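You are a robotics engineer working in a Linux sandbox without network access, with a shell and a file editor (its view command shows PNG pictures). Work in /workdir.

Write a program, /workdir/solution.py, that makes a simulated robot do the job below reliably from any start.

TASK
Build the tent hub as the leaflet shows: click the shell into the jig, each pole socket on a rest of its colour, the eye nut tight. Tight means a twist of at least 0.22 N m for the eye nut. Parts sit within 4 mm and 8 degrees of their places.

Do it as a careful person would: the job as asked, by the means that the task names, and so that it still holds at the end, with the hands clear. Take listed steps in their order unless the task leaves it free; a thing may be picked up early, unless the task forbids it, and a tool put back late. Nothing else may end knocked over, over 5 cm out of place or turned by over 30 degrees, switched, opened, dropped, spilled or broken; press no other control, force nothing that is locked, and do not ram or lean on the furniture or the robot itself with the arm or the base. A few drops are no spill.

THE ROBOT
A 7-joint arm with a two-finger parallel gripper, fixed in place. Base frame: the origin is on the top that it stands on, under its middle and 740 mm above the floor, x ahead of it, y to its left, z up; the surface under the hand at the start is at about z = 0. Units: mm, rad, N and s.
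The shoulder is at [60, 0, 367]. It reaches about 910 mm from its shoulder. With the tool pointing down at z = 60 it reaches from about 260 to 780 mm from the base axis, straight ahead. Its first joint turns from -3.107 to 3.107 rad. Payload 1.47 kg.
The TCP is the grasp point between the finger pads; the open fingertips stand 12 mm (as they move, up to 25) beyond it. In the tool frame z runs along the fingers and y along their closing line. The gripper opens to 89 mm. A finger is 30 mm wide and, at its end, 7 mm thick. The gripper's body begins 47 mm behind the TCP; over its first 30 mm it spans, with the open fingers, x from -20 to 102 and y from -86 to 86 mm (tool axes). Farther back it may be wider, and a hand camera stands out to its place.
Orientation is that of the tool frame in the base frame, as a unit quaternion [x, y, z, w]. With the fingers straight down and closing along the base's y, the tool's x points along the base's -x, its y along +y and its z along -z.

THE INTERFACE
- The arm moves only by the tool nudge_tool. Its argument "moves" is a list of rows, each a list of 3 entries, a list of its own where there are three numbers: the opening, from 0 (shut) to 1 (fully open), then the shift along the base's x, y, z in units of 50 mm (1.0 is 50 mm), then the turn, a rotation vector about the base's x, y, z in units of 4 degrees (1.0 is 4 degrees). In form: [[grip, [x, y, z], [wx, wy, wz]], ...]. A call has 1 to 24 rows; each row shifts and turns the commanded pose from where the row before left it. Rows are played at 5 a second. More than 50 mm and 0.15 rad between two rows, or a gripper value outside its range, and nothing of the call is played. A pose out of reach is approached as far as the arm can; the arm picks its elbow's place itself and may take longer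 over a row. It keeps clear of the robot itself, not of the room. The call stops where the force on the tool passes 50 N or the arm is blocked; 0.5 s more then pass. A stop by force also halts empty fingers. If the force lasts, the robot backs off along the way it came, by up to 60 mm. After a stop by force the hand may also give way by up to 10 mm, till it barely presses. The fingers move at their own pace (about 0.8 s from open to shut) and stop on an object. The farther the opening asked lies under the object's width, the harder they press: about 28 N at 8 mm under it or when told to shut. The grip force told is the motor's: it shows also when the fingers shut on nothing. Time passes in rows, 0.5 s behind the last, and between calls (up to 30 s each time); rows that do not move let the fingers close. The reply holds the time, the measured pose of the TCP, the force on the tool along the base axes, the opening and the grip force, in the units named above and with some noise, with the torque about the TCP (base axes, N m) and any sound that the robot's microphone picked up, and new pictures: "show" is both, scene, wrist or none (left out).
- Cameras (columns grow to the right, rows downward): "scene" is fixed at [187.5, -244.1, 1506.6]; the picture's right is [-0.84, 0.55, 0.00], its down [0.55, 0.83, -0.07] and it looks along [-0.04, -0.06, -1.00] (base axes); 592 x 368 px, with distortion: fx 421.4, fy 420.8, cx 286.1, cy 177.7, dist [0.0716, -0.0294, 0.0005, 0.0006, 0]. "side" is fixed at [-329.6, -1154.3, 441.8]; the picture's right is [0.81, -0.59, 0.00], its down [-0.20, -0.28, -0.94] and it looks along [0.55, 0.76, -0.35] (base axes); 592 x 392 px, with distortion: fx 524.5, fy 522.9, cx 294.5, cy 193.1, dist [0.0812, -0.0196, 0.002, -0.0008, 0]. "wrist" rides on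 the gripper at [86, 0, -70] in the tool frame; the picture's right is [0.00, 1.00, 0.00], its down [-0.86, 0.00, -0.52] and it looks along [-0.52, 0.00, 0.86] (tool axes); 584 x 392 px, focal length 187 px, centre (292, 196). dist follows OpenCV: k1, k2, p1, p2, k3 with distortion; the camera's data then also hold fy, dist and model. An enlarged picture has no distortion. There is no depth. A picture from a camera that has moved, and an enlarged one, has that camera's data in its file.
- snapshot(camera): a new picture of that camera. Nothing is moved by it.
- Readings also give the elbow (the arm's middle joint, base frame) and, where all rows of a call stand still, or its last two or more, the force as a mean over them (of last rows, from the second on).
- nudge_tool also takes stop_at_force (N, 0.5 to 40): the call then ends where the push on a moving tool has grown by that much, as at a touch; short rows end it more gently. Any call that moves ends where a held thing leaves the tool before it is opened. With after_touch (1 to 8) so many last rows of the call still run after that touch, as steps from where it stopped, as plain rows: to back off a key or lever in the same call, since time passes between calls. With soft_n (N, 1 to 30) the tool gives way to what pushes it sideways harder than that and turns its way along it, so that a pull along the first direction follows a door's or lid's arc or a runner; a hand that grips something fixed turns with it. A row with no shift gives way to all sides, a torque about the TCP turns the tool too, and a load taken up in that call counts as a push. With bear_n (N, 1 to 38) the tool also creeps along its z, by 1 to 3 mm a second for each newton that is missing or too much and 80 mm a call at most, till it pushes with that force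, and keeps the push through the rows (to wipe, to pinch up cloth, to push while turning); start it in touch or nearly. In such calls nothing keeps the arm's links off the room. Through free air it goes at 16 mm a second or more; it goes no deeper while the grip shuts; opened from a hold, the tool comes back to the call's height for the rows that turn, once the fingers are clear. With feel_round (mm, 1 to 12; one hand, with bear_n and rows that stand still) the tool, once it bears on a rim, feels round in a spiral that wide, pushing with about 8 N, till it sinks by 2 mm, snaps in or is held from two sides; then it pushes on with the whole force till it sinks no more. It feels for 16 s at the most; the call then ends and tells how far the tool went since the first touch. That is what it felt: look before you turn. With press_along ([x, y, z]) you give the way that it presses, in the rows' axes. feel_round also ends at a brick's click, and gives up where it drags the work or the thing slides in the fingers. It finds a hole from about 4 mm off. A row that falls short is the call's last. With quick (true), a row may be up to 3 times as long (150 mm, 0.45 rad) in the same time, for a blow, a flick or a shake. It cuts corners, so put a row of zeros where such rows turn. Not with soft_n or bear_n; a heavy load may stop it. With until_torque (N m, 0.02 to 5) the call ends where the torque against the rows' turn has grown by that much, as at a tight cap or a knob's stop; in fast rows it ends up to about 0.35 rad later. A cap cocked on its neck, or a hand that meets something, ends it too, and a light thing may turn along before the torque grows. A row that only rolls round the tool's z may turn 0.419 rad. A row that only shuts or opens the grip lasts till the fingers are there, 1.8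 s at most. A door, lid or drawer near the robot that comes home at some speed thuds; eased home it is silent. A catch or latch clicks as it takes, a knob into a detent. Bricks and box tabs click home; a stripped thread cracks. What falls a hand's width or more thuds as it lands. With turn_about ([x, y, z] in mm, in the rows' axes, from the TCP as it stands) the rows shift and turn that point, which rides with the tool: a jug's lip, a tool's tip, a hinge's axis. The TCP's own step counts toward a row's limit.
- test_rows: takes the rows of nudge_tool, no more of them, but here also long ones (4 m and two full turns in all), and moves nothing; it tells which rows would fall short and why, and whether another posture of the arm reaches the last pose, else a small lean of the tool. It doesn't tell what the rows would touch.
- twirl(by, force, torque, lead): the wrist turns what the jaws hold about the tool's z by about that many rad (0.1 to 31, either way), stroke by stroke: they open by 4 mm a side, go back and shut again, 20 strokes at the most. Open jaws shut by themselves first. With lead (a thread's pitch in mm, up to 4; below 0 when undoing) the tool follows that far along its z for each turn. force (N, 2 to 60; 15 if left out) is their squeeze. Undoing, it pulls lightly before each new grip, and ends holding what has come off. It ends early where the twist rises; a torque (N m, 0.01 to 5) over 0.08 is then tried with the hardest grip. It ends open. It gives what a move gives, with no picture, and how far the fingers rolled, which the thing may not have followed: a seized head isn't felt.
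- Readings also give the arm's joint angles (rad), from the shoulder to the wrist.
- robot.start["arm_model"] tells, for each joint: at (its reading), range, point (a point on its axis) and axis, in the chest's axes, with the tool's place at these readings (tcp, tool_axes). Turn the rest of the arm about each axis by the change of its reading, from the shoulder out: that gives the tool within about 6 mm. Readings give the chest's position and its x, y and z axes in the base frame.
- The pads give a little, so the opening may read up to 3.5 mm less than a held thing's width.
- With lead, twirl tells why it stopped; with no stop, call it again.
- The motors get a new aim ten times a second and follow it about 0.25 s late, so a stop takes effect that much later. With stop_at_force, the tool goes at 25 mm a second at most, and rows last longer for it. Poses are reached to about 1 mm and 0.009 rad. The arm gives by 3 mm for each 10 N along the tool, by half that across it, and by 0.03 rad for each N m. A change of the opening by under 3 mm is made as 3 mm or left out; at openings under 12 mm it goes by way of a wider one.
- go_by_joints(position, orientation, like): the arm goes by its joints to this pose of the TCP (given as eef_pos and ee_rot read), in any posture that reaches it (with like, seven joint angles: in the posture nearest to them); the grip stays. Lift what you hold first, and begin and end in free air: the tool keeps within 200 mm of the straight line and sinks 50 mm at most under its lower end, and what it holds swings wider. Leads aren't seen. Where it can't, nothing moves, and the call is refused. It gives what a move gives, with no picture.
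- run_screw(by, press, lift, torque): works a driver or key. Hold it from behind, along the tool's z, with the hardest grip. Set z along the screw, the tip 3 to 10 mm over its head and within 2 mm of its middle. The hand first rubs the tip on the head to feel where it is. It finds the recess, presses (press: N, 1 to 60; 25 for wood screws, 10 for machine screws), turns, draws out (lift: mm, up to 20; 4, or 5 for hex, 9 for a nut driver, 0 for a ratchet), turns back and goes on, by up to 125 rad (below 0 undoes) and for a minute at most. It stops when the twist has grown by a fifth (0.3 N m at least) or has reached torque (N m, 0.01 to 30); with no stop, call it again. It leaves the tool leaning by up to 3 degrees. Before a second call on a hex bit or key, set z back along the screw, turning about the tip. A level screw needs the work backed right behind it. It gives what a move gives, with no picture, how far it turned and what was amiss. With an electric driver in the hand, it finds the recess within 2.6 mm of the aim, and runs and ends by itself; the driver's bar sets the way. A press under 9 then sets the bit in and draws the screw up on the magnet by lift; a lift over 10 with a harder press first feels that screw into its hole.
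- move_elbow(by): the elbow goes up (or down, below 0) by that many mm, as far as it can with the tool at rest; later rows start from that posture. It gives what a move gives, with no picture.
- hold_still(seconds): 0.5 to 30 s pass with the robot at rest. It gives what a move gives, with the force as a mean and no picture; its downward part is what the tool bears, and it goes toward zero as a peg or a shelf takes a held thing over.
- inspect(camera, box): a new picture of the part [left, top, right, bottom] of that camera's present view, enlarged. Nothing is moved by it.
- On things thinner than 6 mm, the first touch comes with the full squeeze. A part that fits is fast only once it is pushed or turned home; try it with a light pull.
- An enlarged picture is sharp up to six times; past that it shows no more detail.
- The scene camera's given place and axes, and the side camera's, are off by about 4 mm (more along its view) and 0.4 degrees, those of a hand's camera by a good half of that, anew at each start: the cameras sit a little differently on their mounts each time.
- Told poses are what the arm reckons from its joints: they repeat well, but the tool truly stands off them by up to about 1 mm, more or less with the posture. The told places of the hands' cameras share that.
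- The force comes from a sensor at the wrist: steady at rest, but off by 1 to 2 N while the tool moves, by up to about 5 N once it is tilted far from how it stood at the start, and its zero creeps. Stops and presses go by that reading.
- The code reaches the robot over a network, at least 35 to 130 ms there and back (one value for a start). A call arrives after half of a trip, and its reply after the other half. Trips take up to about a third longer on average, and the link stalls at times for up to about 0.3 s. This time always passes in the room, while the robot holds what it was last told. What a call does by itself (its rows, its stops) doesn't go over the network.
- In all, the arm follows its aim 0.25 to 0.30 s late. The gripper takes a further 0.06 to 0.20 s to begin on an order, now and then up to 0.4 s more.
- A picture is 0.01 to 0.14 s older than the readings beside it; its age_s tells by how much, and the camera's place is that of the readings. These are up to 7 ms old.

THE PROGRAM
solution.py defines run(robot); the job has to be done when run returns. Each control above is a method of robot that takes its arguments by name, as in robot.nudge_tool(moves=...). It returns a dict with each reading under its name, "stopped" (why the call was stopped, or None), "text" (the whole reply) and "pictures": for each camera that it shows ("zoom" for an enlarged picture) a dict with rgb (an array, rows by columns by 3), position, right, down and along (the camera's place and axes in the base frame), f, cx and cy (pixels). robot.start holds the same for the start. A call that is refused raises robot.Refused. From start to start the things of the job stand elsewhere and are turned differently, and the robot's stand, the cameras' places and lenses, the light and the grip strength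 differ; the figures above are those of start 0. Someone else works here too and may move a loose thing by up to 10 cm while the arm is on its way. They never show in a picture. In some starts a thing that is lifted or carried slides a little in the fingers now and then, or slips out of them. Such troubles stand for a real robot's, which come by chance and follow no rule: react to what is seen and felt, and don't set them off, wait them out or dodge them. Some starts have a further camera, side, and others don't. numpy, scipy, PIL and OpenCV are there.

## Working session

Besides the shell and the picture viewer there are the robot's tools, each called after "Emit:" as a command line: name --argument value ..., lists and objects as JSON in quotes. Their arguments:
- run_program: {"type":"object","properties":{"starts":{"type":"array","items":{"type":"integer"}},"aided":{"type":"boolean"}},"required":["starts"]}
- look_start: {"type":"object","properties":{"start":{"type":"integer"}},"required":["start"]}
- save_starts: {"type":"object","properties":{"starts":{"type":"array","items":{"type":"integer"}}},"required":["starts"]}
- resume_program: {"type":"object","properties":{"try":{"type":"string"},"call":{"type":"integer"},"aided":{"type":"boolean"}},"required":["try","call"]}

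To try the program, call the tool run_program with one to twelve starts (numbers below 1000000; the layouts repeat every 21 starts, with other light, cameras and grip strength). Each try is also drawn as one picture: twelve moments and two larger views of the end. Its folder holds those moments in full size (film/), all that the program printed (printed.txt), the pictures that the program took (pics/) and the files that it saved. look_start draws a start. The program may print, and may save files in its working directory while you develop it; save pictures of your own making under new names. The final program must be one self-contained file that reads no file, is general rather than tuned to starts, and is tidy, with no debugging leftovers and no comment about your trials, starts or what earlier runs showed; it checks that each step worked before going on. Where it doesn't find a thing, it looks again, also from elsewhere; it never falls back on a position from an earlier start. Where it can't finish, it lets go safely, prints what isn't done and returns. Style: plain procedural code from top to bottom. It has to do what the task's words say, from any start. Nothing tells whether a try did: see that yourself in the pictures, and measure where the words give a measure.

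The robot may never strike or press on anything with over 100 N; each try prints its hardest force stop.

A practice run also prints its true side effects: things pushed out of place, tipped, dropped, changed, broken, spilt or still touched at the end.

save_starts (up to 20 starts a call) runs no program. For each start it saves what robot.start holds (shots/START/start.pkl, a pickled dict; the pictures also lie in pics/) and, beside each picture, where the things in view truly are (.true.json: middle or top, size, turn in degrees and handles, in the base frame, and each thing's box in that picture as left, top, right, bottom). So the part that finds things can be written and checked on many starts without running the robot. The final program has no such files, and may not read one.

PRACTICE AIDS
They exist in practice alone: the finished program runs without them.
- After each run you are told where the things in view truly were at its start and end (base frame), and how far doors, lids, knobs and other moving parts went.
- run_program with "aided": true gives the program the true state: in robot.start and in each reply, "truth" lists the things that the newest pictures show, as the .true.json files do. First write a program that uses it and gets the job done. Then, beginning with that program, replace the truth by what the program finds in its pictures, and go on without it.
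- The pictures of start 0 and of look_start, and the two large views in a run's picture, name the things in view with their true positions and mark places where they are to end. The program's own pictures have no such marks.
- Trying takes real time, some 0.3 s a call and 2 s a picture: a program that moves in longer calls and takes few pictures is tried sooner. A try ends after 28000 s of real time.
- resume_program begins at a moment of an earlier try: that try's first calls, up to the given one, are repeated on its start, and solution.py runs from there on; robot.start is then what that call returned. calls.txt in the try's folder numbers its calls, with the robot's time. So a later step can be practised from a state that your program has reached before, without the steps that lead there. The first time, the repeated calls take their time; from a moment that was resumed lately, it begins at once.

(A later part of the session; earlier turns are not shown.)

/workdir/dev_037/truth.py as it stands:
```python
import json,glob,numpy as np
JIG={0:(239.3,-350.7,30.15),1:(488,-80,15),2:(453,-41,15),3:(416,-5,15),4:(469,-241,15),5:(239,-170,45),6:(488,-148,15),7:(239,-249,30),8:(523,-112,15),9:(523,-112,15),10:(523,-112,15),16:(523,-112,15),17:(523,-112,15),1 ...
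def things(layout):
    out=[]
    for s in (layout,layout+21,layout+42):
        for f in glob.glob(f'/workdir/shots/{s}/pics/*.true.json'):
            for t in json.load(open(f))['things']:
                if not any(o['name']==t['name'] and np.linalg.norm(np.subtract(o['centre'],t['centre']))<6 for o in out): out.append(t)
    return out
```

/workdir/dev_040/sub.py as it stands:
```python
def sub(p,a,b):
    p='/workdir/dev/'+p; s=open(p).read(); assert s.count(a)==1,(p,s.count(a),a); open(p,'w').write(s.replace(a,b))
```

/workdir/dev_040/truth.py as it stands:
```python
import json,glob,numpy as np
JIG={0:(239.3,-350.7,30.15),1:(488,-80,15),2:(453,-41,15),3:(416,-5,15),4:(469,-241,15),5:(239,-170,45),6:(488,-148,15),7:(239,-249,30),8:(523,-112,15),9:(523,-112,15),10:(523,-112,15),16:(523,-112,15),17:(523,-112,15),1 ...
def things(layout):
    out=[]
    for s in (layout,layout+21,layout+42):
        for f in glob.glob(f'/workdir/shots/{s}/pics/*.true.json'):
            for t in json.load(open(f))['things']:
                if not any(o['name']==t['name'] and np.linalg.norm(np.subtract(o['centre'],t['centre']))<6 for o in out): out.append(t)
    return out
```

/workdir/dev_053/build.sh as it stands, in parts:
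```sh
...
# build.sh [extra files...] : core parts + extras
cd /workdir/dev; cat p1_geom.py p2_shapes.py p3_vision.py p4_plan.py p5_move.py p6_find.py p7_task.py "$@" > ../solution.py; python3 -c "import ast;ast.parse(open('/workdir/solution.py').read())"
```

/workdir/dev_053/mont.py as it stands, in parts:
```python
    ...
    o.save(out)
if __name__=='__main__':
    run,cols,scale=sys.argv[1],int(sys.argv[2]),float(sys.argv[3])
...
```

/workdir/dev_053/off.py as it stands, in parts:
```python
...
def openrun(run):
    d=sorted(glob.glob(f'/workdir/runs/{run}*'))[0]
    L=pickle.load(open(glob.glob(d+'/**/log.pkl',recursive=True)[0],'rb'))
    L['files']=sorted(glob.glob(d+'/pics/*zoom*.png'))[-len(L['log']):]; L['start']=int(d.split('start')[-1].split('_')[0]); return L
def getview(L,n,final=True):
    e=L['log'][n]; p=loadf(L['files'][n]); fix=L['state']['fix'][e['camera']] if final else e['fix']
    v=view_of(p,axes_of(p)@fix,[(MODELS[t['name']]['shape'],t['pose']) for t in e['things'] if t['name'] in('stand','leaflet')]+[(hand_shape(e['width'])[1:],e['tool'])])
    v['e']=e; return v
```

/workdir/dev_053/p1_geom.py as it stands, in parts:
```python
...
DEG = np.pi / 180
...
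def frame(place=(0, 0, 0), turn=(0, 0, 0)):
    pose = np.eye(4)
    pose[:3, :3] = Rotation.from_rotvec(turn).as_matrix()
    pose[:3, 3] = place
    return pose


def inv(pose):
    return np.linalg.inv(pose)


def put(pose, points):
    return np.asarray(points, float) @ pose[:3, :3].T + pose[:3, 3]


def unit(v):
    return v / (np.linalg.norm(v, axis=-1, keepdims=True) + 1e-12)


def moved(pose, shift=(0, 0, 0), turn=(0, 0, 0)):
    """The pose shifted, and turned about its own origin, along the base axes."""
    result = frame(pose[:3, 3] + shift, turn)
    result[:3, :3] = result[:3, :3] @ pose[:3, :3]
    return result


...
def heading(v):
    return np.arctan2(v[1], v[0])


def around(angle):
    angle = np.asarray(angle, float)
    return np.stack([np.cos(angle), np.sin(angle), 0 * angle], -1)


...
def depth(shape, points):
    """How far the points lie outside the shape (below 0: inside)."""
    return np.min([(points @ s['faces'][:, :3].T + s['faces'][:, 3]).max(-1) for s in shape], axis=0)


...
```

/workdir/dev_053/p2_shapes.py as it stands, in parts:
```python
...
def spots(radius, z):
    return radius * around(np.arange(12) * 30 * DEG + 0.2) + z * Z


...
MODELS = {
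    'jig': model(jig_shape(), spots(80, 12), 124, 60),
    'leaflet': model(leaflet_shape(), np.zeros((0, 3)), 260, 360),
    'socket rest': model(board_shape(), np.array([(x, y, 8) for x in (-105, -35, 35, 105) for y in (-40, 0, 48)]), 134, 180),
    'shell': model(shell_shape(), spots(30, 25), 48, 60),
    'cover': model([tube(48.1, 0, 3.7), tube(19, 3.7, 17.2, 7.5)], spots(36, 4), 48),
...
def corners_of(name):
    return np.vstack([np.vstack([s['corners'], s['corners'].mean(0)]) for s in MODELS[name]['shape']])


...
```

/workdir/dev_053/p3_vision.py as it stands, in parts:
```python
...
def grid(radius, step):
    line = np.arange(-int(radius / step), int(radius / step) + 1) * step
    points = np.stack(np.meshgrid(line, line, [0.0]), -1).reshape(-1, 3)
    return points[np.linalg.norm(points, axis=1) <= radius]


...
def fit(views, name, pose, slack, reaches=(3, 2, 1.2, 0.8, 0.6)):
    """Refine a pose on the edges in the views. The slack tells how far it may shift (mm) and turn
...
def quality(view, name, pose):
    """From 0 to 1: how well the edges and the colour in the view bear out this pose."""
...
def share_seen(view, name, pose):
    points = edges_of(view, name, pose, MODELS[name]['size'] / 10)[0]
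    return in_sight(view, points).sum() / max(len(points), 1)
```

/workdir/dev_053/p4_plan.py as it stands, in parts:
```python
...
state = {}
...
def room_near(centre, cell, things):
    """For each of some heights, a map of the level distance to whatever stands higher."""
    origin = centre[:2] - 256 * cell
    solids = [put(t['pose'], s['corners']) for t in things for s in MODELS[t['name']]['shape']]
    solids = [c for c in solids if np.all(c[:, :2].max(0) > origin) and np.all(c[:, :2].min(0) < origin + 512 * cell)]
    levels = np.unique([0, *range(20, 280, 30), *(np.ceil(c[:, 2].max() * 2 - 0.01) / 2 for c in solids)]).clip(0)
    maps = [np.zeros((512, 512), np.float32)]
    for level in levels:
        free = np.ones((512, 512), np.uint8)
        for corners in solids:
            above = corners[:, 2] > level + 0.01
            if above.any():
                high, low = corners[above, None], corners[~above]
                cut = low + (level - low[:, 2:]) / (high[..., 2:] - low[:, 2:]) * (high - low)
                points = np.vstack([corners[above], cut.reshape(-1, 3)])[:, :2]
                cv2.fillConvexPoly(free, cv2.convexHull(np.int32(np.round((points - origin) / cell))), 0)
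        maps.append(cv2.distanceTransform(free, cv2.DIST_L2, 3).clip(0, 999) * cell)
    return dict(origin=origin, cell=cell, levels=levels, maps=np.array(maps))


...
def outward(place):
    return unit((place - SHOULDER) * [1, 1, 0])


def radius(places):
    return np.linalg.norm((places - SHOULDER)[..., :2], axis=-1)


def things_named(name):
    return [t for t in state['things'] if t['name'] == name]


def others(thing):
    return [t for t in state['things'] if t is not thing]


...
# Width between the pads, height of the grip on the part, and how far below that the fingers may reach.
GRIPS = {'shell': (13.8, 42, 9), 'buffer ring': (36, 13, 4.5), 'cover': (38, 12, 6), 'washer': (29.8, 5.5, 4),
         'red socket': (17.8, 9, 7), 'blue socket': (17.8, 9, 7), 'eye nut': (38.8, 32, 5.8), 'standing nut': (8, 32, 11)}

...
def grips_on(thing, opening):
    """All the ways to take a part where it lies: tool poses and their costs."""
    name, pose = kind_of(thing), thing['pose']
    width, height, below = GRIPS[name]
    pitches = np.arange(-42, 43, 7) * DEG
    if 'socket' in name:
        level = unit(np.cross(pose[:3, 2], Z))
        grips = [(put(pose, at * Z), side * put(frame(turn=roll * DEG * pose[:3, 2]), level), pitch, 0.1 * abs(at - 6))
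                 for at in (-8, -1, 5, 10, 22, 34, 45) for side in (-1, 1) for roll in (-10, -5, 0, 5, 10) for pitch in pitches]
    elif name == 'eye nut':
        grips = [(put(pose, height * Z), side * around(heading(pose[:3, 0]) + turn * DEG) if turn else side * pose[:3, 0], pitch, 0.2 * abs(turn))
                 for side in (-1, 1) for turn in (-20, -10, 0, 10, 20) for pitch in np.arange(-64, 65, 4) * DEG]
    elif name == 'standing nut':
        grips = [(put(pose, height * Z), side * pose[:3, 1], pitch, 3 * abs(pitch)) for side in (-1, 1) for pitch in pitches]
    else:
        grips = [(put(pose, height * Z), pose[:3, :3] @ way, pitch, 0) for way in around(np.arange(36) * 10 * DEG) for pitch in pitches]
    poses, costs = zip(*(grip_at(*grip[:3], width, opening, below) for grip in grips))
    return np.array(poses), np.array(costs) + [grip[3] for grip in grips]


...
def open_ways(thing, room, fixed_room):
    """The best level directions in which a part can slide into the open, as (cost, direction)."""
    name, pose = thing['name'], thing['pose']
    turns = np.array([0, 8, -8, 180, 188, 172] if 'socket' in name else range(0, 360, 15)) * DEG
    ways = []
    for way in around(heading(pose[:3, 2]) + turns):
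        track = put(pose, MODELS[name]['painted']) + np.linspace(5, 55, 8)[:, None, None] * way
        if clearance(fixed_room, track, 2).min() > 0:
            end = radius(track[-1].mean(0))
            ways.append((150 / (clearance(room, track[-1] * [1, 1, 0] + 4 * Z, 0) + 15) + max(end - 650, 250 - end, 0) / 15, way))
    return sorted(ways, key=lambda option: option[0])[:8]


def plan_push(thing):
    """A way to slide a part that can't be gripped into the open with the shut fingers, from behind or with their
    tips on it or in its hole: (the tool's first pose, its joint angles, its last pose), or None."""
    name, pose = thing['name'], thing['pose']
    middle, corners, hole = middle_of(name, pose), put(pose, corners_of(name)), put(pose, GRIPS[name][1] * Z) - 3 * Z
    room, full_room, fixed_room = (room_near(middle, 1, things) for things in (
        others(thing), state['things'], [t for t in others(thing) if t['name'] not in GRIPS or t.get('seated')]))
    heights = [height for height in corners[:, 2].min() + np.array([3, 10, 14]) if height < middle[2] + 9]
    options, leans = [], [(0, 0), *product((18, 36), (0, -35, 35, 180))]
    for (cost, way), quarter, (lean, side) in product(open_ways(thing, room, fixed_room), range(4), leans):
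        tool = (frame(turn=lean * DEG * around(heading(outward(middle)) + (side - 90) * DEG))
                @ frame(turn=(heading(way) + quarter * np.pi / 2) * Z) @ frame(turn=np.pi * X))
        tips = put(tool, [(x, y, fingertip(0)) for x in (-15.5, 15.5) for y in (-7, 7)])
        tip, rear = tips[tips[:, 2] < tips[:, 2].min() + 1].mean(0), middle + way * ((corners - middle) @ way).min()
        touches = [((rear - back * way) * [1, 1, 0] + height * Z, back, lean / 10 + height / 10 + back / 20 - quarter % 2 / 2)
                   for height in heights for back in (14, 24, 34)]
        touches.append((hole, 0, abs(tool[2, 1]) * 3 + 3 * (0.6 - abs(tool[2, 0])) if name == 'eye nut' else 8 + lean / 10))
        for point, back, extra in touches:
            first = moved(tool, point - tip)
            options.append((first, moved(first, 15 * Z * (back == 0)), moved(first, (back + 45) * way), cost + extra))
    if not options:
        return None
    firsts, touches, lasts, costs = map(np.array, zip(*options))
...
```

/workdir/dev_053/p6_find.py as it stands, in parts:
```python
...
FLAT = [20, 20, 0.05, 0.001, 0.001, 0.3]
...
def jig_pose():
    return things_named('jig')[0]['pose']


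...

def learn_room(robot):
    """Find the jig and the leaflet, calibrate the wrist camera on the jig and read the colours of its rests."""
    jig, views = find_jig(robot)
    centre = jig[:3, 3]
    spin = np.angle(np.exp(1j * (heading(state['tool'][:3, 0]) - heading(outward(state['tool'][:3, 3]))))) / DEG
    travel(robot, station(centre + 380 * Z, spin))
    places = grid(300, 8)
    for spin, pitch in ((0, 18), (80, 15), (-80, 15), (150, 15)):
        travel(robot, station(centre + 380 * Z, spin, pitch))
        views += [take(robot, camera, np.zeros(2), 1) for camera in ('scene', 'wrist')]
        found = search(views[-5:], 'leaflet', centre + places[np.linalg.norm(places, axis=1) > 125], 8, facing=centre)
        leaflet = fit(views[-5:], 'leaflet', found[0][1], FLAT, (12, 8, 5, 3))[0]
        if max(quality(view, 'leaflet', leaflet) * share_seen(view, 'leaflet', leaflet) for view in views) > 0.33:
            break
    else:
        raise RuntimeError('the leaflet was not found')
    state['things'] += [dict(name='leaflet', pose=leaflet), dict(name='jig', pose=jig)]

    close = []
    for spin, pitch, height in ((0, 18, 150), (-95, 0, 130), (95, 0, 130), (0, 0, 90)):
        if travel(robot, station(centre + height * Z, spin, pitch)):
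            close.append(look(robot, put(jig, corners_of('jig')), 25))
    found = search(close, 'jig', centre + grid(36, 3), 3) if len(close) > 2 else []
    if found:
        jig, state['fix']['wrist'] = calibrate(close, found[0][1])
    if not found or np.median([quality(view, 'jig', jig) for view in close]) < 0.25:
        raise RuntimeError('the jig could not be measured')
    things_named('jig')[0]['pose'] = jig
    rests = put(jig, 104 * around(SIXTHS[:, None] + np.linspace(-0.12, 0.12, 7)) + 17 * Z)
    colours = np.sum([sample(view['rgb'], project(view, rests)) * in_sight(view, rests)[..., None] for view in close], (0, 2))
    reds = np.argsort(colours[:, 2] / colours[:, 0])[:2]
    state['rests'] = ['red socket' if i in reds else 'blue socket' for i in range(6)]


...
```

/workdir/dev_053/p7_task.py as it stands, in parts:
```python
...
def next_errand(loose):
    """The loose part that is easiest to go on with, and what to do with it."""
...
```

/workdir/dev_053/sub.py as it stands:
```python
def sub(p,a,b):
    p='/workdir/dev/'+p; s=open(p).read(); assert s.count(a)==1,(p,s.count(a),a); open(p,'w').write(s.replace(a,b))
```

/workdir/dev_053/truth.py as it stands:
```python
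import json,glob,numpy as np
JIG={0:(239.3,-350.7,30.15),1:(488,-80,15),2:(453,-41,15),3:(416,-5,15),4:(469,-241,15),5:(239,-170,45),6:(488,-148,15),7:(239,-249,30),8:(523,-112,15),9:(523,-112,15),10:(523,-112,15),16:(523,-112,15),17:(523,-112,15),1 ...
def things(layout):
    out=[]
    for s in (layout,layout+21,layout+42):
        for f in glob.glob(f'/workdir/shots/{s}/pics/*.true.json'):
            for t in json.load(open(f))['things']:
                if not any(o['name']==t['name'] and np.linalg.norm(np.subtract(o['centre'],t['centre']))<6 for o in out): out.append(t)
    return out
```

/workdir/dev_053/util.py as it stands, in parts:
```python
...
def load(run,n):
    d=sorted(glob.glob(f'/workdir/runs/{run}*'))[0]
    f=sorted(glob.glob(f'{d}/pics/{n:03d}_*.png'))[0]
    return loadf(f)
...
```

```bash
cd /workdir/dev; cat > t_leaf.py <<'E'
from off import *
import sys
def true_leaf(s):
    for t in true_things(s%21):
        if t['name']=='leaflet': return t
for d in sorted(glob.glob('/workdir/runs/05[03]_*')):
    L=openrun(d.split('/')[-1]); s=L['start']; t=true_leaf(s)
    P=[x for x in L['state']['things'] if x['name']=='leaflet'][0]['pose']
    if t is None: print(s,None); continue
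    T=frame(np.array(t['centre'])*[1,1,0], t['turn']*DEG*Z if 'turn' in t else t['turned']*DEG*Z)@frame(-96*Y)
    E=inv(T)@P
    out='%d err %s %.1f'%(s,E[:2,3].round(1),heading(E[:3,0])/DEG)
    n0=[i for i,e in enumerate(L['log']) if any(x['name']=='shell' for x in e['things'])][0]
    views=[getview(L,i) for i in range(n0+1) if L['log'][i]['camera']=='wrist']
    for v in views: v['screens']=v['screens'][-1:]
    views=[v for v in views if share_seen(v,'leaflet',P)>0.1]
    Q,g=fit(views,'leaflet',P,FLAT,(12,8,5,3,2))
    E=inv(T)@Q
    print(out,'| n',len(views),'err %s %.1f'%(E[:2,3].round(1),heading(E[:3,0])/DEG), np.round([quality(v,'leaflet',Q) for v in views],2))
E
python3 -c "
from truth import *
print([t for t in things(13) if t['name']=='leaflet'])"; python3 t_leaf.py
```

```text
[{'name': 'leaflet', 'centre': [487.0, 567.0, 133.0], 'size': [420.0, 193.0, 265.0], 'yaw': 10.0, 'tilt': 0, 'foot_top_z': [0.0, 265.0], 'box': [311, 193, 495, 349]}]Traceback (most recent call last):
  File "/workdir/dev/t_leaf.py", line 10, in <module>
    T=frame(np.array(t['centre'])*[1,1,0], t['turn']*DEG*Z if 'turn' in t else t['turned']*DEG*Z)@frame(-96*Y)
                                                                               ~^^^^^^^^^^
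KeyError: 'turned'
```

```bash
cd /workdir/dev; sed -i "s/t\['turn'\]\*DEG\*Z if 'turn' in t else t\['turned'\]\*DEG\*Z/t['yaw']*DEG*Z/" t_leaf.py; python3 t_leaf.py
```

```text
84 err [ 0.4 -0. ] 0.8 | n 6 err [-0.4 -1. ] 0.0 [0.68 0.63 0.8  0.75 0.63 0.79]
85 err [-10.7  -5.5] -0.2 | n 4 err [-2.2 -0.2] 0.1 [0.63 0.58 0.74 0.67]
86 err [-5.  -5.7] 0.0 | n 6 err [-2.6 -0.7] 0.2 [0.64 0.62 0.28 0.21 0.59 0.61]
87 err [ 6.5 -7.8] -0.2 | n 5 err [-0.8 -2.3] -0.1 [0.68 0.61 0.43 0.64 0.69]
88 err [-2.6  5.2] -0.3 | n 4 err [-0.6 -1.2] 0.2 [0.55 0.6  0.62 0.66]
89 err [ 1.5 -4.7] 0.5 | n 7 err [ 3.3 -2.1] 0.3 [0.69 0.65 0.67 0.57 0.54 0.65 0.59]
90 err [-0.9  1.9] 0.9 | n 4 err [ 0.1 -0.5] 0.5 [0.57 0.57 0.62 0.54]
91 err [-2.5 -4. ] 0.9 | n 6 err [-1.1 -1.1] 0.4 [0.59 0.64 0.54 0.4  0.68 0.68]
92 err [-5.6 -3.9] 0.1 | n 4 err [-1.9 -1.4] -0.4 [0.65 0.58 0.67 0.71]
93 err [ 3.5 -4. ] -0.1 | n 4 err [ 2.5 -1.1] 0.1 [0.63 0.61 0.65 0.66]
94 err [ 2.2 -3. ] 0.3 | n 4 err [-0.8 -1.3] -0.1 [0.62 0.59 0.69 0.63]
95 err [11.8 -0.4] 0.5 | n 4 err [0.6 0.4] -0.1 [0.62 0.48 0.59 0.79]
100 err [ 1.8 -0.3] 0.2 | n 3 err [-1.  -1.2] 0.1 [0.64 0.62 0.39]
101 err [-4.9 -1.1] 0.0 | n 4 err [-2.2 -1.5] -0.1 [0.63 0.59 0.64 0.48]
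102 err [ 6.4 10.8] 2.5 | n 5 err [2.6 5.3] 1.7 [0.36 0.44 0.3  0.24 0.25]
103 err [ 5.1 -2.2] 1.0 | n 5 err [ 0.8 -2.6] 0.4 [0.51 0.6  0.58 0.58 0.77]
104 None
105 err [ 2.3 -7.8] 0.0 | n 6 err [-1.2 -0.2] 0.0 [0.62 0.59 0.66 0.67 0.57 0.68]
106 err [-0.4  1. ] -0.2 | n 4 err [-2.  -0.1] -0.1 [0.66 0.58 0.72 0.63]
107 err [-3.  -0.6] -0.2 | n 6 err [-2.1 -0.4] -0.1 [0.64 0.55 0.34 0.38 0.37 0.67]
96 err [ -9.2 -14.5] 0.1 | n 5 err [-6.3 -7.1] 0.8 [0.27 0.24 0.2  0.09 0.17]
97 err [ -4.1 -10.6] 0.4 | n 5 err [ 0.7 -1.9] 0.4 [0.62 0.62 0.58 0.66 0.5 ]
98 err [ 1.2 -2.7] -0.0 | n 12 err [ 1.6 -0.9] -0.1 [0.62 0.62 0.6  0.57 0.62 0.61 0.57 0.54 0.58 0.35 0.59 0.53]
99 err [-2.5 -2.7] -1.6 | n 5 err [ 1.9 -0.4] -0.4 [0.65 0.61 0.46 0.68 0.73]
```

```bash
cd /workdir/dev; cat > t_leaf.py <<'E'
from off import *
import sys
def true_leaf(s):
    for t in true_things(s%21):
        if t['name']=='leaflet': return t
for d in sorted(glob.glob('/workdir/runs/05[03]_*')+glob.glob('/workdir/runs/047_*')):
    L=openrun(d.split('/')[-1]); s=L['start']; t=true_leaf(s)
    P=[x for x in L['state']['things'] if x['name']=='leaflet'][0]['pose']
    if t is None: t=dict(centre=[538,605,133],yaw=-3)
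    T=frame(np.array(t['centre'])*[1,1,0], t['yaw']*DEG*Z)@frame(-96*Y)
    E=inv(T)@P
    out='%d err %s %.1f'%(s,E[:2,3].round(1),heading(E[:3,0])/DEG)
    n0=[i for i,e in enumerate(L['log']) if any(x['name']=='leaflet' for x in e['things'])][0]
    views=[getview(L,i) for i in range(n0) if L['log'][i]['camera']=='wrist']
    t0=time.time()
    fits=[fit(views,'leaflet',P@frame(shift),FLAT,(12,8,5,3,2)) for shift in grid(12,12)]
    Q,g=max(fits,key=lambda r:r[1])
    E=inv(T)@Q
    print(out,'| n',len(views),'err %s %.1f'%(E[:2,3].round(1),heading(E[:3,0])/DEG), np.round([quality(v,'leaflet',Q) for v in views],2), np.round([g for _,g in fits],2), '%.1fs'%(time.time()-t0))
E
python3 t_leaf.py
```

```text
73 err [ 1.9 -0.9] 1.6 | n 2 err [ 0.9 -1.3] -0.2 [0.61 0.61] [0.58 0.23 0.61 0.6  0.6 ] 0.1s
74 err [ 0.8 -4.4] -0.7 | n 3 err [ 0.1 -0.2] 0.6 [0.62 0.59 0.51] [0.16 0.51 0.51 0.23 0.45] 0.2s
75 err [-0.7 -5.7] 1.0 | n 5 err [-0.6 -2.9] 0.8 [0.53 0.57 0.5  0.54 0.68] [0.28 0.26 0.68 0.37 0.68] 0.3s
76 err [-0.4  1.4] 0.5 | n 2 err [ 0.6 -1.8] 0.1 [0.63 0.61] [0.61 0.61 0.61 0.6  0.27] 0.1s
77 err [-0.7  0.7] 1.0 | n 2 err [ 0.9 -3. ] 0.1 [0.67 0.64] [0.64 0.27 0.64 0.64 0.26] 0.1s
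78 err [-2.  -1.5] -0.4 | n 2 err [-0.6 -2.6] 0.0 [0.57 0.65] [0.64 0.53 0.65 0.64 0.28] 0.1s
79 err [2.2 1.9] 0.4 | n 2 err [ 1.1 -1. ] -0.1 [0.69 0.6 ] [0.6  0.6  0.6  0.25 0.29] 0.1s
8 err [0.8 4.6] -0.0 | n 2 err [-2.3  1.7] -0.3 [0.21 0.18] [0.18 0.18 0.18 0.08 0.08] 0.1s
80 err [-4.8 -2.9] -0.7 | n 2 err [-3.1 -3.6] -0.1 [0.62 0.58] [0.58 0.24 0.58 0.34 0.28] 0.1s
81 err [-0.6 -0.5] 0.3 | n 4 err [ 0.8 -1. ] 0.2 [0.61 0.6  0.55 0.58] [0.58 0.27 0.58 0.58 0.28] 0.2s
82 err [2.3 0.1] 0.4 | n 2 err [ 0.  -1.8] 0.7 [0.67 0.6 ] [0.6  0.6  0.6  0.26 0.26] 0.1s
83 err [2.7 4.1] 0.1 | n 2 err [-0.3 -2.8] 0.4 [0.45 0.65] [0.65 0.65 0.65 0.28 0.21] 0.1s
84 err [ 0.4 -0. ] 0.8 | n 2 err [-0.2 -1.3] 0.1 [0.68 0.64] [0.32 0.32 0.64 0.64 0.24] 0.1s
85 err [-10.7  -5.5] -0.2 | n 2 err [-1.9  0.2] 0.1 [0.65 0.57] [0.17 0.21 0.57 0.57 0.57] 0.1s
86 err [-5.  -5.7] 0.0 | n 2 err [-2.  -0.8] 0.5 [0.63 0.64] [0.35 0.23 0.64 0.64 0.64] 0.1s
87 err [ 6.5 -7.8] -0.2 | n 2 err [-0.3 -2.3] 0.0 [0.68 0.61] [0.21 0.61 0.61 0.26 0.61] 0.1s
88 err [-2.6  5.2] -0.3 | n 2 err [-1.  -1.1] 0.2 [0.55 0.6 ] [0.6  0.23 0.6  0.29 0.26] 0.1s
89 err [ 1.5 -4.7] 0.5 | n 2 err [ 3.5 -2.5] 0.4 [0.7  0.65] [0.65 0.27 0.65 0.65 0.65] 0.1s
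90 err [-0.9  1.9] 0.9 | n 2 err [ 0.3 -0.8] 0.5 [0.55 0.58] [0.58 0.21 0.58 0.43 0.28] 0.1s
91 err [-2.5 -4. ] 0.9 | n 2 err [-0.8 -1.2] 0.4 [0.6  0.64] [0.26 0.29 0.64 0.64 0.64] 0.1s
92 err [-5.6 -3.9] 0.1 | n 2 err [-1.6 -1.3] -0.3 [0.65 0.58] [0.2  0.22 0.58 0.58 0.58] 0.1s
93 err [ 3.5 -4. ] -0.1 | n 2 err [ 2.8 -1.2] 0.2 [0.63 0.61] [0.28 0.61 0.61 0.28 0.61] 0.1s
94 err [ 2.2 -3. ] 0.3 | n 2 err [-0.4 -1.6] -0.1 [0.65 0.58] [0.58 0.58 0.58 0.22 0.58] 0.1s
95 err [11.8 -0.4] 0.5 | n 2 err [ 1.5 -0.7] 0.2 [0.54 0.57] [0.3  0.57 0.53 0.21 0.28] 0.1s
100 err [ 1.8 -0.3] 0.2 | n 2 err [-1.  -1.7] 0.1 [0.63 0.64] [0.64 0.63 0.63 0.34 0.25] 0.1s
101 err [-4.9 -1.1] 0.0 | n 2 err [-1.3 -1.3] 0.1 [0.65 0.59] [0.35 0.26 0.59 0.59 0.31] 0.1s
102 err [ 6.4 10.8] 2.5 | n 2 err [0.2 0.5] 0.2 [0.58 0.58] [0.57 0.39 0.58 0.24 0.23] 0.1s
103 err [ 5.1 -2.2] 1.0 | n 2 err [ 1.1 -4. ] 0.5 [0.58 0.56] [0.56 0.56 0.56 0.27 0.29] 0.1s
104 err [11.4 -3.4] -0.2 | n 2 err [ 1.1 -2.1] -0.7 [0.56 0.58] [0.25 0.56 0.58 0.23 0.33] 0.1s
105 err [ 2.3 -7.8] 0.0 | n 2 err [-0.9  0.1] 0.2 [0.62 0.6 ] [0.19 0.59 0.6  0.25 0.6 ] 0.1s
106 err [-0.4  1. ] -0.2 | n 2 err [-2.  -0.5] -0.2 [0.66 0.58] [0.58 0.58 0.58 0.24 0.22] 0.1s
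107 err [-3.  -0.6] -0.2 | n 2 err [-1.4 -1.1] 0.3 [0.63 0.59] [0.59 0.25 0.57 0.4  0.29] 0.1s
96 err [ -9.2 -14.5] 0.1 | n 2 err [ 1.3 -3. ] -0.3 [0.68 0.6 ] [0.12 0.18 0.5  0.6  0.6 ] 0.1s
97 err [ -4.1 -10.6] 0.4 | n 2 err [ 0.3 -2.1] 0.2 [0.63 0.61] [0.16 0.23 0.61 0.61 0.61] 0.1s
98 err [ 1.2 -2.7] -0.0 | n 5 err [ 1.7 -0.6] -0.1 [0.63 0.61 0.6  0.58 0.63] [0.24 0.32 0.63 0.63 0.63] 0.3s
99 err [-2.5 -2.7] -1.6 | n 2 err [ 1.9 -0.4] -0.3 [0.65 0.61] [0.56 0.26 0.61 0.61 0.61] 0.1s
```

```bash
cd /workdir/dev; python3 - <<'E'
from sub import sub
sub('p6_find.py','''def learn_room(robot):''','''def shown(views, name, pose):
    return max(quality(view, name, pose) * share_seen(view, name, pose) for view in views)


def learn_room(robot):''')
sub('p6_find.py',"""        if max(quality(view, 'leaflet', leaflet) * share_seen(view, 'leaflet', leaflet) for view in views) > 0.33:""","""        if shown(views, 'leaflet', leaflet) > 0.33:""")
sub('p6_find.py',"""    things_named('jig')[0]['pose'] = jig
""","""    far = [dict(view, pose=view['pose'] @ state['fix']['wrist']) for view in views[1::2]]
    fits = [fit(far, 'leaflet', moved(leaflet, shift), FLAT, (12, 8, 5, 3, 2))[0] for shift in grid(17, 12)]
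    things_named('leaflet')[0]['pose'] = max([leaflet] + fits, key=lambda pose: shown(far, 'leaflet', pose))
    things_named('jig')[0]['pose'] = jig
""")
E
cat > t_foot.py <<'E'
import pickle,sys,glob
from multiprocessing import Pool
exec(''.join(open('/workdir/dev/'+f).read() for f in 'p1_geom.py p2_shapes.py p3_vision.py p4_plan.py p5_move.py p6_find.py p7_task.py'.split()))
np.set_printoptions(precision=1, suppress=True, linewidth=200)
ORDER=['shell','buffer ring','red socket','blue socket','cover','washer','eye nut']
def case(a):
    run,name,x,turn=a
    tr=[l.split() for l in open(f'/workdir/runs/{run}/trace.txt') if l.startswith('CHECKPOINT handle '+name)]
    if not tr: return ''
    state.clear(); state.update(pickle.load(open(f'/workdir/runs/{run}/cp{tr[0][-1]}.pkl','rb')))
    thing=[t for t in things_named(name) if 'seated' not in t][0]
    L=things_named('leaflet')[0]['pose']
    p=frame(x*X,turn*DEG*Z)@MODELS[name]['lying']
    for y in np.arange(10,-90,-0.5):
        pose=L@frame(y*Y)@p
        if depth(MODELS['leaflet']['shape'][:2],put(inv(L)@pose,corners_of(name))).min()>-1.5 and y<0: break
    thing['pose']=pose
    if min(depth(MODELS[t['name']]['shape'],put(inv(t['pose'])@pose,corners_of(name))).min() for t in others(thing) if t['name']!='leaflet')<0: return f'{a} overlap'
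    out=[]
    for k in range(8):
        t,e=next_errand([thing]); out.append(e)
        if e!='push': break
        plan=plan_push(thing)
        if plan is None: out.append('STUCK'); break
        way=(plan[2]-plan[0])[:3,3]; state['tried'].append(plan[0])
        thing['pose']=moved(thing['pose'],unit(way)*42)
    return f'{a} r{radius(pose[:3,3]):.0f} {out}'
if __name__=='__main__':
    cases=[(run,name,x,turn) for run in sys.argv[1].split(',') for name,turns in (('blue socket',(0,180,40)),('washer',(0,)),('buffer ring',(0,)),('cover',(0,)),('shell',(0,)),('eye nut',(0,90,180,270))) for turn in turns for x in (-190,-90,0,130)]
    with Pool(8) as p:
        for r in p.map(case,cases):
            if 'push' in r or 'overlap' in r: print(r)
E
nproc; time python3 t_foot.py 053_start104,053_start100,053_start105
```

```text
2
('053_start104', 'blue socket', -190, 0) r594 ['push', 'STUCK']
('053_start104', 'blue socket', -90, 0) r644 ['push', 'STUCK']
('053_start104', 'blue socket', 0, 0) r699 ['push', 'STUCK']
('053_start104', 'blue socket', 130, 0) r790 ['push', 'STUCK']
('053_start104', 'blue socket', -190, 180) r594 ['push', 'STUCK']
('053_start104', 'blue socket', -90, 180) r644 ['push', 'STUCK']
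('053_start104', 'blue socket', 0, 180) r699 ['push', 'STUCK']
('053_start104', 'blue socket', 130, 180) r790 ['push', 'STUCK']
('053_start104', 'blue socket', 0, 40) overlap
('053_start104', 'washer', -190, 0) r593 ['push', 'STUCK']
('053_start104', 'washer', -90, 0) r644 ['push', 'STUCK']
('053_start104', 'washer', 0, 0) r699 ['push', 'STUCK']
('053_start104', 'washer', 130, 0) r790 ['push', 'STUCK']
('053_start104', 'buffer ring', -190, 0) r594 ['push', 'STUCK']
('053_start104', 'buffer ring', -90, 0) r644 ['push', 'STUCK']
('053_start104', 'buffer ring', 0, 0) r699 ['push', 'STUCK']
('053_start104', 'buffer ring', 130, 0) r790 ['push', 'STUCK']
('053_start104', 'cover', 0, 0) overlap
('053_start104', 'eye nut', -190, 90) r576 ['push', 'STUCK']
('053_start104', 'eye nut', -90, 90) r624 ['push', 'STUCK']
('053_start104', 'eye nut', 0, 90) r678 ['push', 'STUCK']
('053_start104', 'eye nut', 130, 90) r767 ['push', 'STUCK']
('053_start104', 'eye nut', -190, 180) r560 ['push', 'STUCK']
('053_start104', 'eye nut', -90, 180) r614 ['push', 'STUCK']
('053_start104', 'eye nut', 0, 180) r671 ['push', 'STUCK']
('053_start104', 'eye nut', 130, 180) r765 ['push', 'STUCK']
('053_start104', 'eye nut', -190, 270) r599 ['push', 'STUCK']
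('053_start104', 'eye nut', -90, 270) r653 ['push', 'STUCK']
('053_start104', 'eye nut', 0, 270) r710 ['push', 'STUCK']
('053_start104', 'eye nut', 130, 270) r804 ['push', 'STUCK']
('053_start100', 'blue socket', -190, 0) r498 ['push', 'STUCK']
('053_start100', 'blue socket', -90, 0) r535 ['push', 'STUCK']
('053_start100', 'blue socket', 0, 0) r580 ['push', 'STUCK']
('053_start100', 'blue socket', 130, 0) r662 ['push', 'STUCK']
('053_start100', 'blue socket', -90, 180) r535 ['push', 'STUCK']
('053_start100', 'blue socket', 0, 180) r580 ['push', 'STUCK']
('053_start100', 'blue socket', 130, 180) r662 ['push', 'STUCK']
('053_start100', 'washer', -190, 0) r498 ['push', 'STUCK']
('053_start100', 'washer', -90, 0) r534 ['push', 'STUCK']
('053_start100', 'washer', 0, 0) r580 ['push', 'STUCK']
('053_start100', 'washer', 130, 0) r662 ['push', 'STUCK']
('053_start100', 'buffer ring', -190, 0) r498 ['push', 'STUCK']
('053_start100', 'buffer ring', -90, 0) r535 ['push', 'STUCK']
('053_start100', 'buffer ring', 0, 0) r580 ['push', 'STUCK']
('053_start100', 'buffer ring', 130, 0) r662 ['push', 'STUCK']
('053_start100', 'eye nut', -190, 90) r485 ['push', 'STUCK']
('053_start100', 'eye nut', -90, 90) r517 ['push', 'STUCK']
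('053_start100', 'eye nut', 0, 90) r560 ['push', 'STUCK']
('053_start100', 'eye nut', 130, 90) r640 ['push', 'STUCK']
('053_start100', 'eye nut', -190, 180) r462 ['push', 'STUCK']
('053_start100', 'eye nut', -90, 180) r501 ['push', 'STUCK']
('053_start100', 'eye nut', 0, 180) r549 ['push', 'STUCK']
('053_start100', 'eye nut', 130, 180) r635 ['push', 'STUCK']
('053_start100', 'eye nut', -190, 270) r499 ['push', 'STUCK']
('053_start100', 'eye nut', -90, 270) r539 ['push', 'STUCK']
('053_start100', 'eye nut', 0, 270) r588 ['push', 'STUCK']
('053_start100', 'eye nut', 130, 270) r674 ['push', 'STUCK']
('053_start105', 'blue socket', -190, 0) r414 ['push', 'STUCK']
('053_start105', 'blue socket', -90, 0) r472 ['push', 'STUCK']
('053_start105', 'blue socket', 0, 0) r535 ['push', 'STUCK']
('053_start105', 'blue socket', 130, 0) r638 ['push', 'STUCK']
('053_start105', 'blue socket', -190, 180) r414 ['push', 'STUCK']
('053_start105', 'blue socket', -90, 180) r472 ['push', 'STUCK']
('053_start105', 'blue socket', 0, 180) r535 ['push', 'STUCK']
('053_start105', 'blue socket', 130, 180) r638 ['push', 'STUCK']
('053_start105', 'blue socket', 0, 40) overlap
('053_start105', 'blue socket', 130, 40) overlap
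('053_start105', 'washer', -190, 0) r413 ['push', 'STUCK']
('053_start105', 'washer', -90, 0) r472 ['push', 'STUCK']
('053_start105', 'washer', 0, 0) r535 ['push', 'STUCK']
('053_start105', 'washer', 130, 0) r638 ['push', 'STUCK']
('053_start105', 'buffer ring', -190, 0) r414 ['push', 'STUCK']
('053_start105', 'buffer ring', -90, 0) r472 ['push', 'STUCK']
('053_start105', 'buffer ring', 0, 0) r535 ['push', 'STUCK']
('053_start105', 'buffer ring', 130, 0) r638 ['push', 'STUCK']
('053_start105', 'cover', -90, 0) overlap
('053_start105', 'cover', 0, 0) overlap
('053_start105', 'cover', 130, 0) overlap
('053_start105', 'shell', -90, 0) overlap
('053_start105', 'shell', 0, 0) overlap
('053_start105', 'shell', 130, 0) overlap
('053_start105', 'eye nut', -190, 90) r395 ['push', 'STUCK']
('053_start105', 'eye nut', -90, 90) r450 ['push', 'STUCK']
('053_start105', 'eye nut', 0, 90) r512 ['push', 'STUCK']
('053_start105', 'eye nut', 130, 90) r613 ['push', 'STUCK']
('053_start105', 'eye nut', -190, 180) r382 ['push', 'STUCK']
('053_start105', 'eye nut', -90, 180) r444 ['push', 'STUCK']
('053_start105', 'eye nut', 0, 180) r511 ['push', 'STUCK']
('053_start105', 'eye nut', 130, 180) r618 ['push', 'STUCK']
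('053_start105', 'eye nut', -190, 270) r421 ['push', 'STUCK']
('053_start105', 'eye nut', -90, 270) r483 ['push', 'STUCK']
('053_start105', 'eye nut', 0, 270) r549 ['push', 'STUCK']
('053_start105', 'eye nut', 130, 270) r655 ['push', 'STUCK']
real	0m56.756s
user	1m44.672s
sys	0m6.274s
```

```bash
cd /workdir/dev; cat > t_foot2.py <<'E'
from t_foot import *
import t_foot, time
def setup(run,name,x,turn):
    tr=[l.split() for l in open(f'/workdir/runs/{run}/trace.txt') if l.startswith('CHECKPOINT handle '+name)]
    state.clear(); state.update(pickle.load(open(f'/workdir/runs/{run}/cp{tr[0][-1]}.pkl','rb')))
    thing=[t for t in things_named(name) if 'seated' not in t][0]
    L=things_named('leaflet')[0]['pose']
    p=frame(x*X,turn*DEG*Z)@MODELS[name]['lying']
    for y in np.arange(10,-90,-0.5):
        pose=L@frame(y*Y)@p
        if depth(MODELS['leaflet']['shape'][:2],put(inv(L)@pose,corners_of(name))).min()>-1.5 and y<0: break
    thing['pose']=pose; print(y)
    return thing
thing=setup('053_start100','washer',-190,0)
t0=time.time(); room=room_near(thing['pose'][:3,3],1,others(thing)); print(time.time()-t0, room['levels'])
print(open_ways(thing,room,room))
E
python3 t_foot2.py
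```

```text
-1.0
0.05056881904602051 [  0.    8.5  12.   16.5  17.   17.5  20.   28.5  35.5  50.   80.  110.  140.  170.  200.  230.  255.5 260.  266.5 701. ]
[]
```

```bash
cd /workdir/dev; cat > t_mc.py <<'E'
import pickle,sys,glob,collections,time
from multiprocessing import Pool
exec(''.join(open('/workdir/dev/'+f).read() for f in 'p1_geom.py p2_shapes.py p3_vision.py p4_plan.py p5_move.py p6_find.py p7_task.py'.split()))
np.set_printoptions(precision=1, suppress=True, linewidth=200)
RUNS=[d.split('/')[-1] for d in sorted(glob.glob('/workdir/runs/053_*')+glob.glob('/workdir/runs/050_*')) if not d.endswith(('94','97'))]
def dense(name):
    pts=[corners_of(name)]
    for s in MODELS[name]['shape']:
        if 'side' in s: r,a,b=s['side']; pts+= [spots(r,z) for z in np.linspace(a,b,8)]
    return np.vstack(pts)
def gapto(name,pose,things):
    P=put(pose,dense(name))
    return min((depth(MODELS[t['name']]['shape'],put(inv(t['pose']),P)).min(),t['name']) for t in things)
def setup(seed,name,against):
    rng=np.random.default_rng(seed)
    for _ in range(200):
        run=RUNS[rng.integers(len(RUNS))]
        tr=[l.split() for l in open(f'/workdir/runs/{run}/trace.txt') if l.startswith('CHECKPOINT handle '+name)]
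        state.clear(); state.update(pickle.load(open(f'/workdir/runs/{run}/cp{tr[-1 if "socket" in name else 0][-1]}.pkl','rb')))
        thing=[t for t in things_named(name) if 'seated' not in t][0]
        obst=things_named(against if against!='onjig' else 'jig')
        if not obst: continue
        O=obst[0]['pose']; base=O[:3,3]
        if against=='leaflet': n=-O[:3,1]; base=put(O,rng.uniform(-200,200)*X)
        elif against in('jig','onjig'): n=around(rng.uniform(0,2*np.pi))
        else:
            k=rng.integers(4); n=O[:3,:3]@around(k*np.pi/2); base=put(O,around(k*np.pi/2+np.pi/2)*rng.uniform(-1,1)*(50 if k%2==0 else 110))
        turn=heading(n)+np.pi/2+np.pi*rng.integers(2)+rng.normal()*0.06 if 'socket' in name else rng.uniform(0,2*np.pi)
        p=frame(turn=turn*Z)@MODELS[name]['lying']
        if against=='onjig':
            pose=frame(base+n*rng.uniform(50,122)+12.6*Z,rng.uniform(0,6.3)*Z)@p
        else:
            for d in np.arange(90 if against=='leaflet' else 200,0,-1):
                pose=frame(base+n*d)@p
                if gapto(name,moved(pose,0.6*Z),obst)[0]<0.5: break
        thing['pose']=pose
        if gapto(name,moved(pose,0.6*Z),others(thing))[0]>-0.6 and radius(pose[:3,3])<800: return run,thing
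    return None,None
def case(a):
    run,thing=setup(*a); name=a[1]
    if thing is None: return a,'none',''
    out=[]; r=radius(thing['pose'][:3,3])
    for k in range(8):
        t,e=next_errand([thing]); out.append(e)
        if e!='push': break
        plan=plan_push(thing)
        if plan is None: out.append('STUCK'); break
        way=(plan[2]-plan[0])[:3,3]; state['tried'].append(plan[0])
        thing['pose']=moved(thing['pose'],unit(way)*42)
        if a[2]=='onjig' and np.linalg.norm((thing['pose']-jig_pose())[:2,3])>124+MODELS[name]['size']/3: thing['pose']=moved(thing['pose'],-12.6*Z*(thing['pose'][2,3]>MODELS[name]['lying'][2,3]+6))
    return a,('STUCK' if out[-1] in('STUCK','push') else 'push' if 'push' in out else 'ok'),f'{run} r{r:.0f} {len(out)} {out[-1]}'
if __name__=='__main__':
    N=int(sys.argv[1]); names=sys.argv[2].split(',') if len(sys.argv)>2 and sys.argv[2]!='all' else ['blue socket','washer','buffer ring','eye nut','cover','shell']
    where=sys.argv[3].split(',') if len(sys.argv)>3 else ['leaflet','jig','socket rest','onjig']
    cases=[(seed,name,ag) for name in names for ag in where for seed in range(N)]
    res=collections.defaultdict(list)
    with Pool(2) as p:
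        for a,r,txt in p.map(case,cases,1): res[a[1:]].append((a[0],r,txt))
    for k,v in res.items(): print(k,dict(collections.Counter(r for _,r,_ in v)),[(s,t[4:]) for s,r,t in v if r=='STUCK'][:4],'pushes',[int(t.split()[2])-1 for s,r,t in v if r=='push'])
E
export OMP_NUM_THREADS=1; time python3 t_mc.py 12
```

```text
('blue socket', 'leaflet') {'push': 4, 'STUCK': 8} [(1, 'start95 r685 2 STUCK'), (2, 'start107 r507 8 push'), (3, 'start106 r504 2 STUCK'), (4, 'start104 r695 8 push')] pushes [6, 1, 3, 4]
('blue socket', 'jig') {'push': 10, 'ok': 2} [] pushes [1, 1, 1, 1, 1, 1, 1, 1, 1, 1]
('blue socket', 'socket rest') {'STUCK': 5, 'push': 5, 'ok': 2} [(0, 'start107 r287 2 STUCK'), (1, 'start95 r226 2 STUCK'), (2, 'start107 r319 2 STUCK'), (4, 'start104 r199 2 STUCK')] pushes [1, 1, 3, 3, 1]
('blue socket', 'onjig') {'ok': 12} [] pushes []
('washer', 'leaflet') {'push': 8, 'ok': 4} [] pushes [1, 1, 1, 1, 1, 1, 1, 1]
('washer', 'jig') {'ok': 12} [] pushes []
('washer', 'socket rest') {'ok': 9, 'STUCK': 3} [(1, 'start95 r228 2 STUCK'), (4, 'start104 r194 2 STUCK'), (7, 'start98 r201 2 STUCK')] pushes []
('washer', 'onjig') {'ok': 8, 'push': 4} [] pushes [1, 1, 1, 1]
('buffer ring', 'leaflet') {'ok': 12} [] pushes []
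('buffer ring', 'jig') {'ok': 12} [] pushes []
('buffer ring', 'socket rest') {'ok': 9, 'STUCK': 3} [(1, 'start95 r230 2 STUCK'), (4, 'start104 r190 2 STUCK'), (7, 'start98 r204 2 STUCK')] pushes []
('buffer ring', 'onjig') {'ok': 12} [] pushes []
('eye nut', 'leaflet') {'push': 5, 'ok': 7} [] pushes [1, 1, 1, 1, 2]
('eye nut', 'jig') {'ok': 7, 'push': 5} [] pushes [1, 1, 1, 1, 1]
('eye nut', 'socket rest') {'ok': 3, 'STUCK': 3, 'push': 6} [(1, 'start95 r245 2 STUCK'), (4, 'start104 r206 2 STUCK'), (7, 'start98 r211 2 STUCK')] pushes [1, 2, 1, 1, 1, 1]
('eye nut', 'onjig') {'ok': 5, 'push': 4, 'STUCK': 3} [(6, 'start100 r434 3 STUCK'), (8, 'start100 r361 3 STUCK'), (11, 'start92 r581 3 STUCK')] pushes [1, 1, 1, 1]
('cover', 'leaflet') {'ok': 12} [] pushes []
('cover', 'jig') {'ok': 12} [] pushes []
('cover', 'socket rest') {'ok': 9, 'STUCK': 3} [(1, 'start95 r246 2 STUCK'), (4, 'start104 r163 2 STUCK'), (7, 'start98 r227 2 STUCK')] pushes []
('cover', 'onjig') {'ok': 12} [] pushes []
('shell', 'leaflet') {'ok': 12} [] pushes []
('shell', 'jig') {'ok': 12} [] pushes []
('shell', 'socket rest') {'ok': 9, 'STUCK': 3} [(1, 'start95 r237 2 STUCK'), (2, 'start101 r121 2 STUCK'), (7, 'start98 r217 2 STUCK')] pushes []
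('shell', 'onjig') {'ok': 12} [] pushes []
real	2m45.772s
user	5m14.365s
sys	0m11.909s
```

```bash
cd /workdir/dev; python3 - <<'E'
from sub import sub
sub('p4_plan.py',"np.array([0, 8, -8, 180, 188, 172] if 'socket' in name","np.array([0, 12, -12, 25, -25, 180, 192, 168, 205, 155] if 'socket' in name")
sub('p4_plan.py',"""        tool = (frame(turn=lean * DEG * around(heading(outward(middle)) + (side - 90) * DEG))
                @ frame(turn=(heading(way) + quarter * np.pi / 2) * Z) @ frame(turn=np.pi * X))
""","""        along = unit(way @ pose[:3, 2] * pose[:3, 2] * [1, 1, 0]) if 'socket' in name else way
        tool = (frame(turn=lean * DEG * around(heading(outward(middle)) + (side - 90) * DEG))
                @ frame(turn=(heading(along) + quarter * np.pi / 2) * Z) @ frame(turn=np.pi * X))
""")
sub('p4_plan.py',"""        tip, rear = tips[tips[:, 2] < tips[:, 2].min() + 1].mean(0), middle + way * ((corners - middle) @ way).min()
        touches = [((rear - back * way) * [1, 1, 0]""","""        tip = tips[tips[:, 2] < tips[:, 2].min() + 1].mean(0)
        rear = middle + along * ((corners - middle) @ along).min() + 20 * (way - along) * (quarter % 2)
        touches = [((rear - back * along) * [1, 1, 0]""")
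sub('p4_plan.py',"*range(20, 280, 30)","*range(20, 140, 12), *range(140, 280, 30)")
sub('t_mc.py',"""        thing['pose']=moved(thing['pose'],unit(way)*42)
""","""        if 'socket' in name:
            ax=thing['pose'][:3,2]; along=np.sign(way@ax)*ax; front=thing['pose'][:3,3]+49*along
            side=(unit(way)-(unit(way)@along)*along)*42
            thing['pose']=frame(front+along*42*(unit(way)@along),np.cross(side,along)/98)@frame(-front)@thing['pose']
        else: thing['pose']=moved(thing['pose'],unit(way)*42)
""")
E
export OMP_NUM_THREADS=1; time python3 t_mc.py 24 'blue socket' leaflet,jig
```

```text
('blue socket', 'leaflet') {'push': 20, 'STUCK': 4} [(5, 'start103 r593 4 STUCK'), (8, 'start103 r612 4 STUCK'), (11, 'start86 r533 4 STUCK'), (20, 'start96 r548 4 STUCK')] pushes [1, 2, 1, 1, 1, 2, 2, 2, 2, 1, 1, 2, 2, 1, 2, 1, 1, 2, 1, 2]
('blue socket', 'jig') {'push': 22, 'ok': 2} [] pushes [1, 1, 2, 1, 1, 1, 1, 1, 1, 1, 1, 1, 1, 1, 2, 1, 1, 1, 1, 1, 2, 1]
real	1m26.549s
user	2m37.160s
sys	0m10.935s
```

```bash
cd /workdir/dev; cat > t_mc2.py <<'E'
from t_mc import *
def show(seed,name,ag):
    run,thing=setup(seed,name,ag)
    L=things_named('leaflet')[0]['pose']
    print(run,'jig',put(inv(L),jig_pose()[:3,3]),'outward',(heading(outward(thing['pose'][:3,3]))-heading(L[:3,0]))/DEG)
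    for k in range(6):
        t,e=next_errand([thing])
        print('  ',put(inv(L),put(thing['pose'],np.outer([-40,49],Z)))[:,:2].ravel(),e)
        if e!='push': break
        plan=plan_push(thing)
        if plan is None:
            room=room_near(thing['pose'][:3,3],1,others(thing)); print('   ways',[(round(c,1),round(heading(w@L[:3,:3])/DEG)) for c,w in open_ways(thing,room,room)]); break
        way=(plan[2]-plan[0])[:3,3]; state['tried'].append(plan[0])
        print('     first',put(inv(L),plan[0][:3,3]),'z',plan[0][:3,2]@L[:3,:3],'x',plan[0][:3,0]@L[:3,:3],'way',heading(way@L[:3,:3])/DEG)
        if 'socket' in name:
            ax=thing['pose'][:3,2]; along=np.sign(way@ax)*ax; front=thing['pose'][:3,3]+49*along
            side=(unit(way)-(unit(way)@along)*along)*42
            thing['pose']=frame(front+along*42*(unit(way)@along),np.cross(side,along)/98)@frame(-front)@thing['pose']
        else: thing['pose']=moved(thing['pose'],unit(way)*42)
for s in sys.argv[3:]: show(int(s),sys.argv[1],sys.argv[2])
E
python3 t_mc2.py 'blue socket' leaflet 5 8 11 20
```

```text
053_start103 jig [ -65.  -199.7   -0. ] outward 41.179256419746814
   [163.2  -6.6  74.2  -5.3] push
     first [187.8 -15.4  38.8] z [-0.  0. -1.] x [-0. -1. -0.] way -155.85380663366482
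   [123.4 -22.   36.1  -4.7] push
     first [146.1 -35.2  27.8] z [-0.  0. -1.] x [-0.2 -1.  -0. ] way -166.23133709166015
   [ 81.5 -30.1  -1.2   2.7] push
   ways []
053_start103 jig [ -65.  -199.7   -0. ] outward 39.651471652283604
   [188.   -6.5  99.   -5.5] push
     first [222.7 -15.3  34.8] z [-0.  0. -1.] x [-0. -1. -0.] way -155.64938305353846
   [148.3 -22.   60.9  -5. ] push
     first [171.  -35.1  27.8] z [-0.  0. -1.] x [-0.2 -1.  -0. ] way -166.0269134790545
   [106.4 -30.2  23.5   2.3] push
   ways []
050_start86 jig [  10.  -186.     0.1] outward 60.80255027070384
   [-40.2 -11.9  48.6  -5.4] push
     first [-64.2 -22.2  27.9] z [-0. -0. -1.] x [ 0.1 -1.   0. ] way -20.78972596102751
   [  0.4 -25.   86.5  -2.6] push
     first [-21.4 -39.4  38.9] z [-0. -0. -1.] x [ 0.3 -1.  -0. ] way -10.41219063928961
   [ 42.7 -30.6 123.4   7. ] push
   ways []
053_start96 jig [ -75.5 -185.6   -0.2] outward 36.539192751406105
   [-55.4 -13.4  33.3  -5.9] push
     first [-79.4 -23.9  27.9] z [-0.  0. -1.] x [ 0.1 -1.  -0. ] way -20.19790737125846
   [-14.7 -26.   71.2  -2.7] push
     first [-36.3 -40.7  27.8] z [-0.  0. -1.] x [ 0.3 -1.  -0. ] way -9.820379099089303
   [ 27.7 -31.2 108.    7.2] push
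   ways []
```

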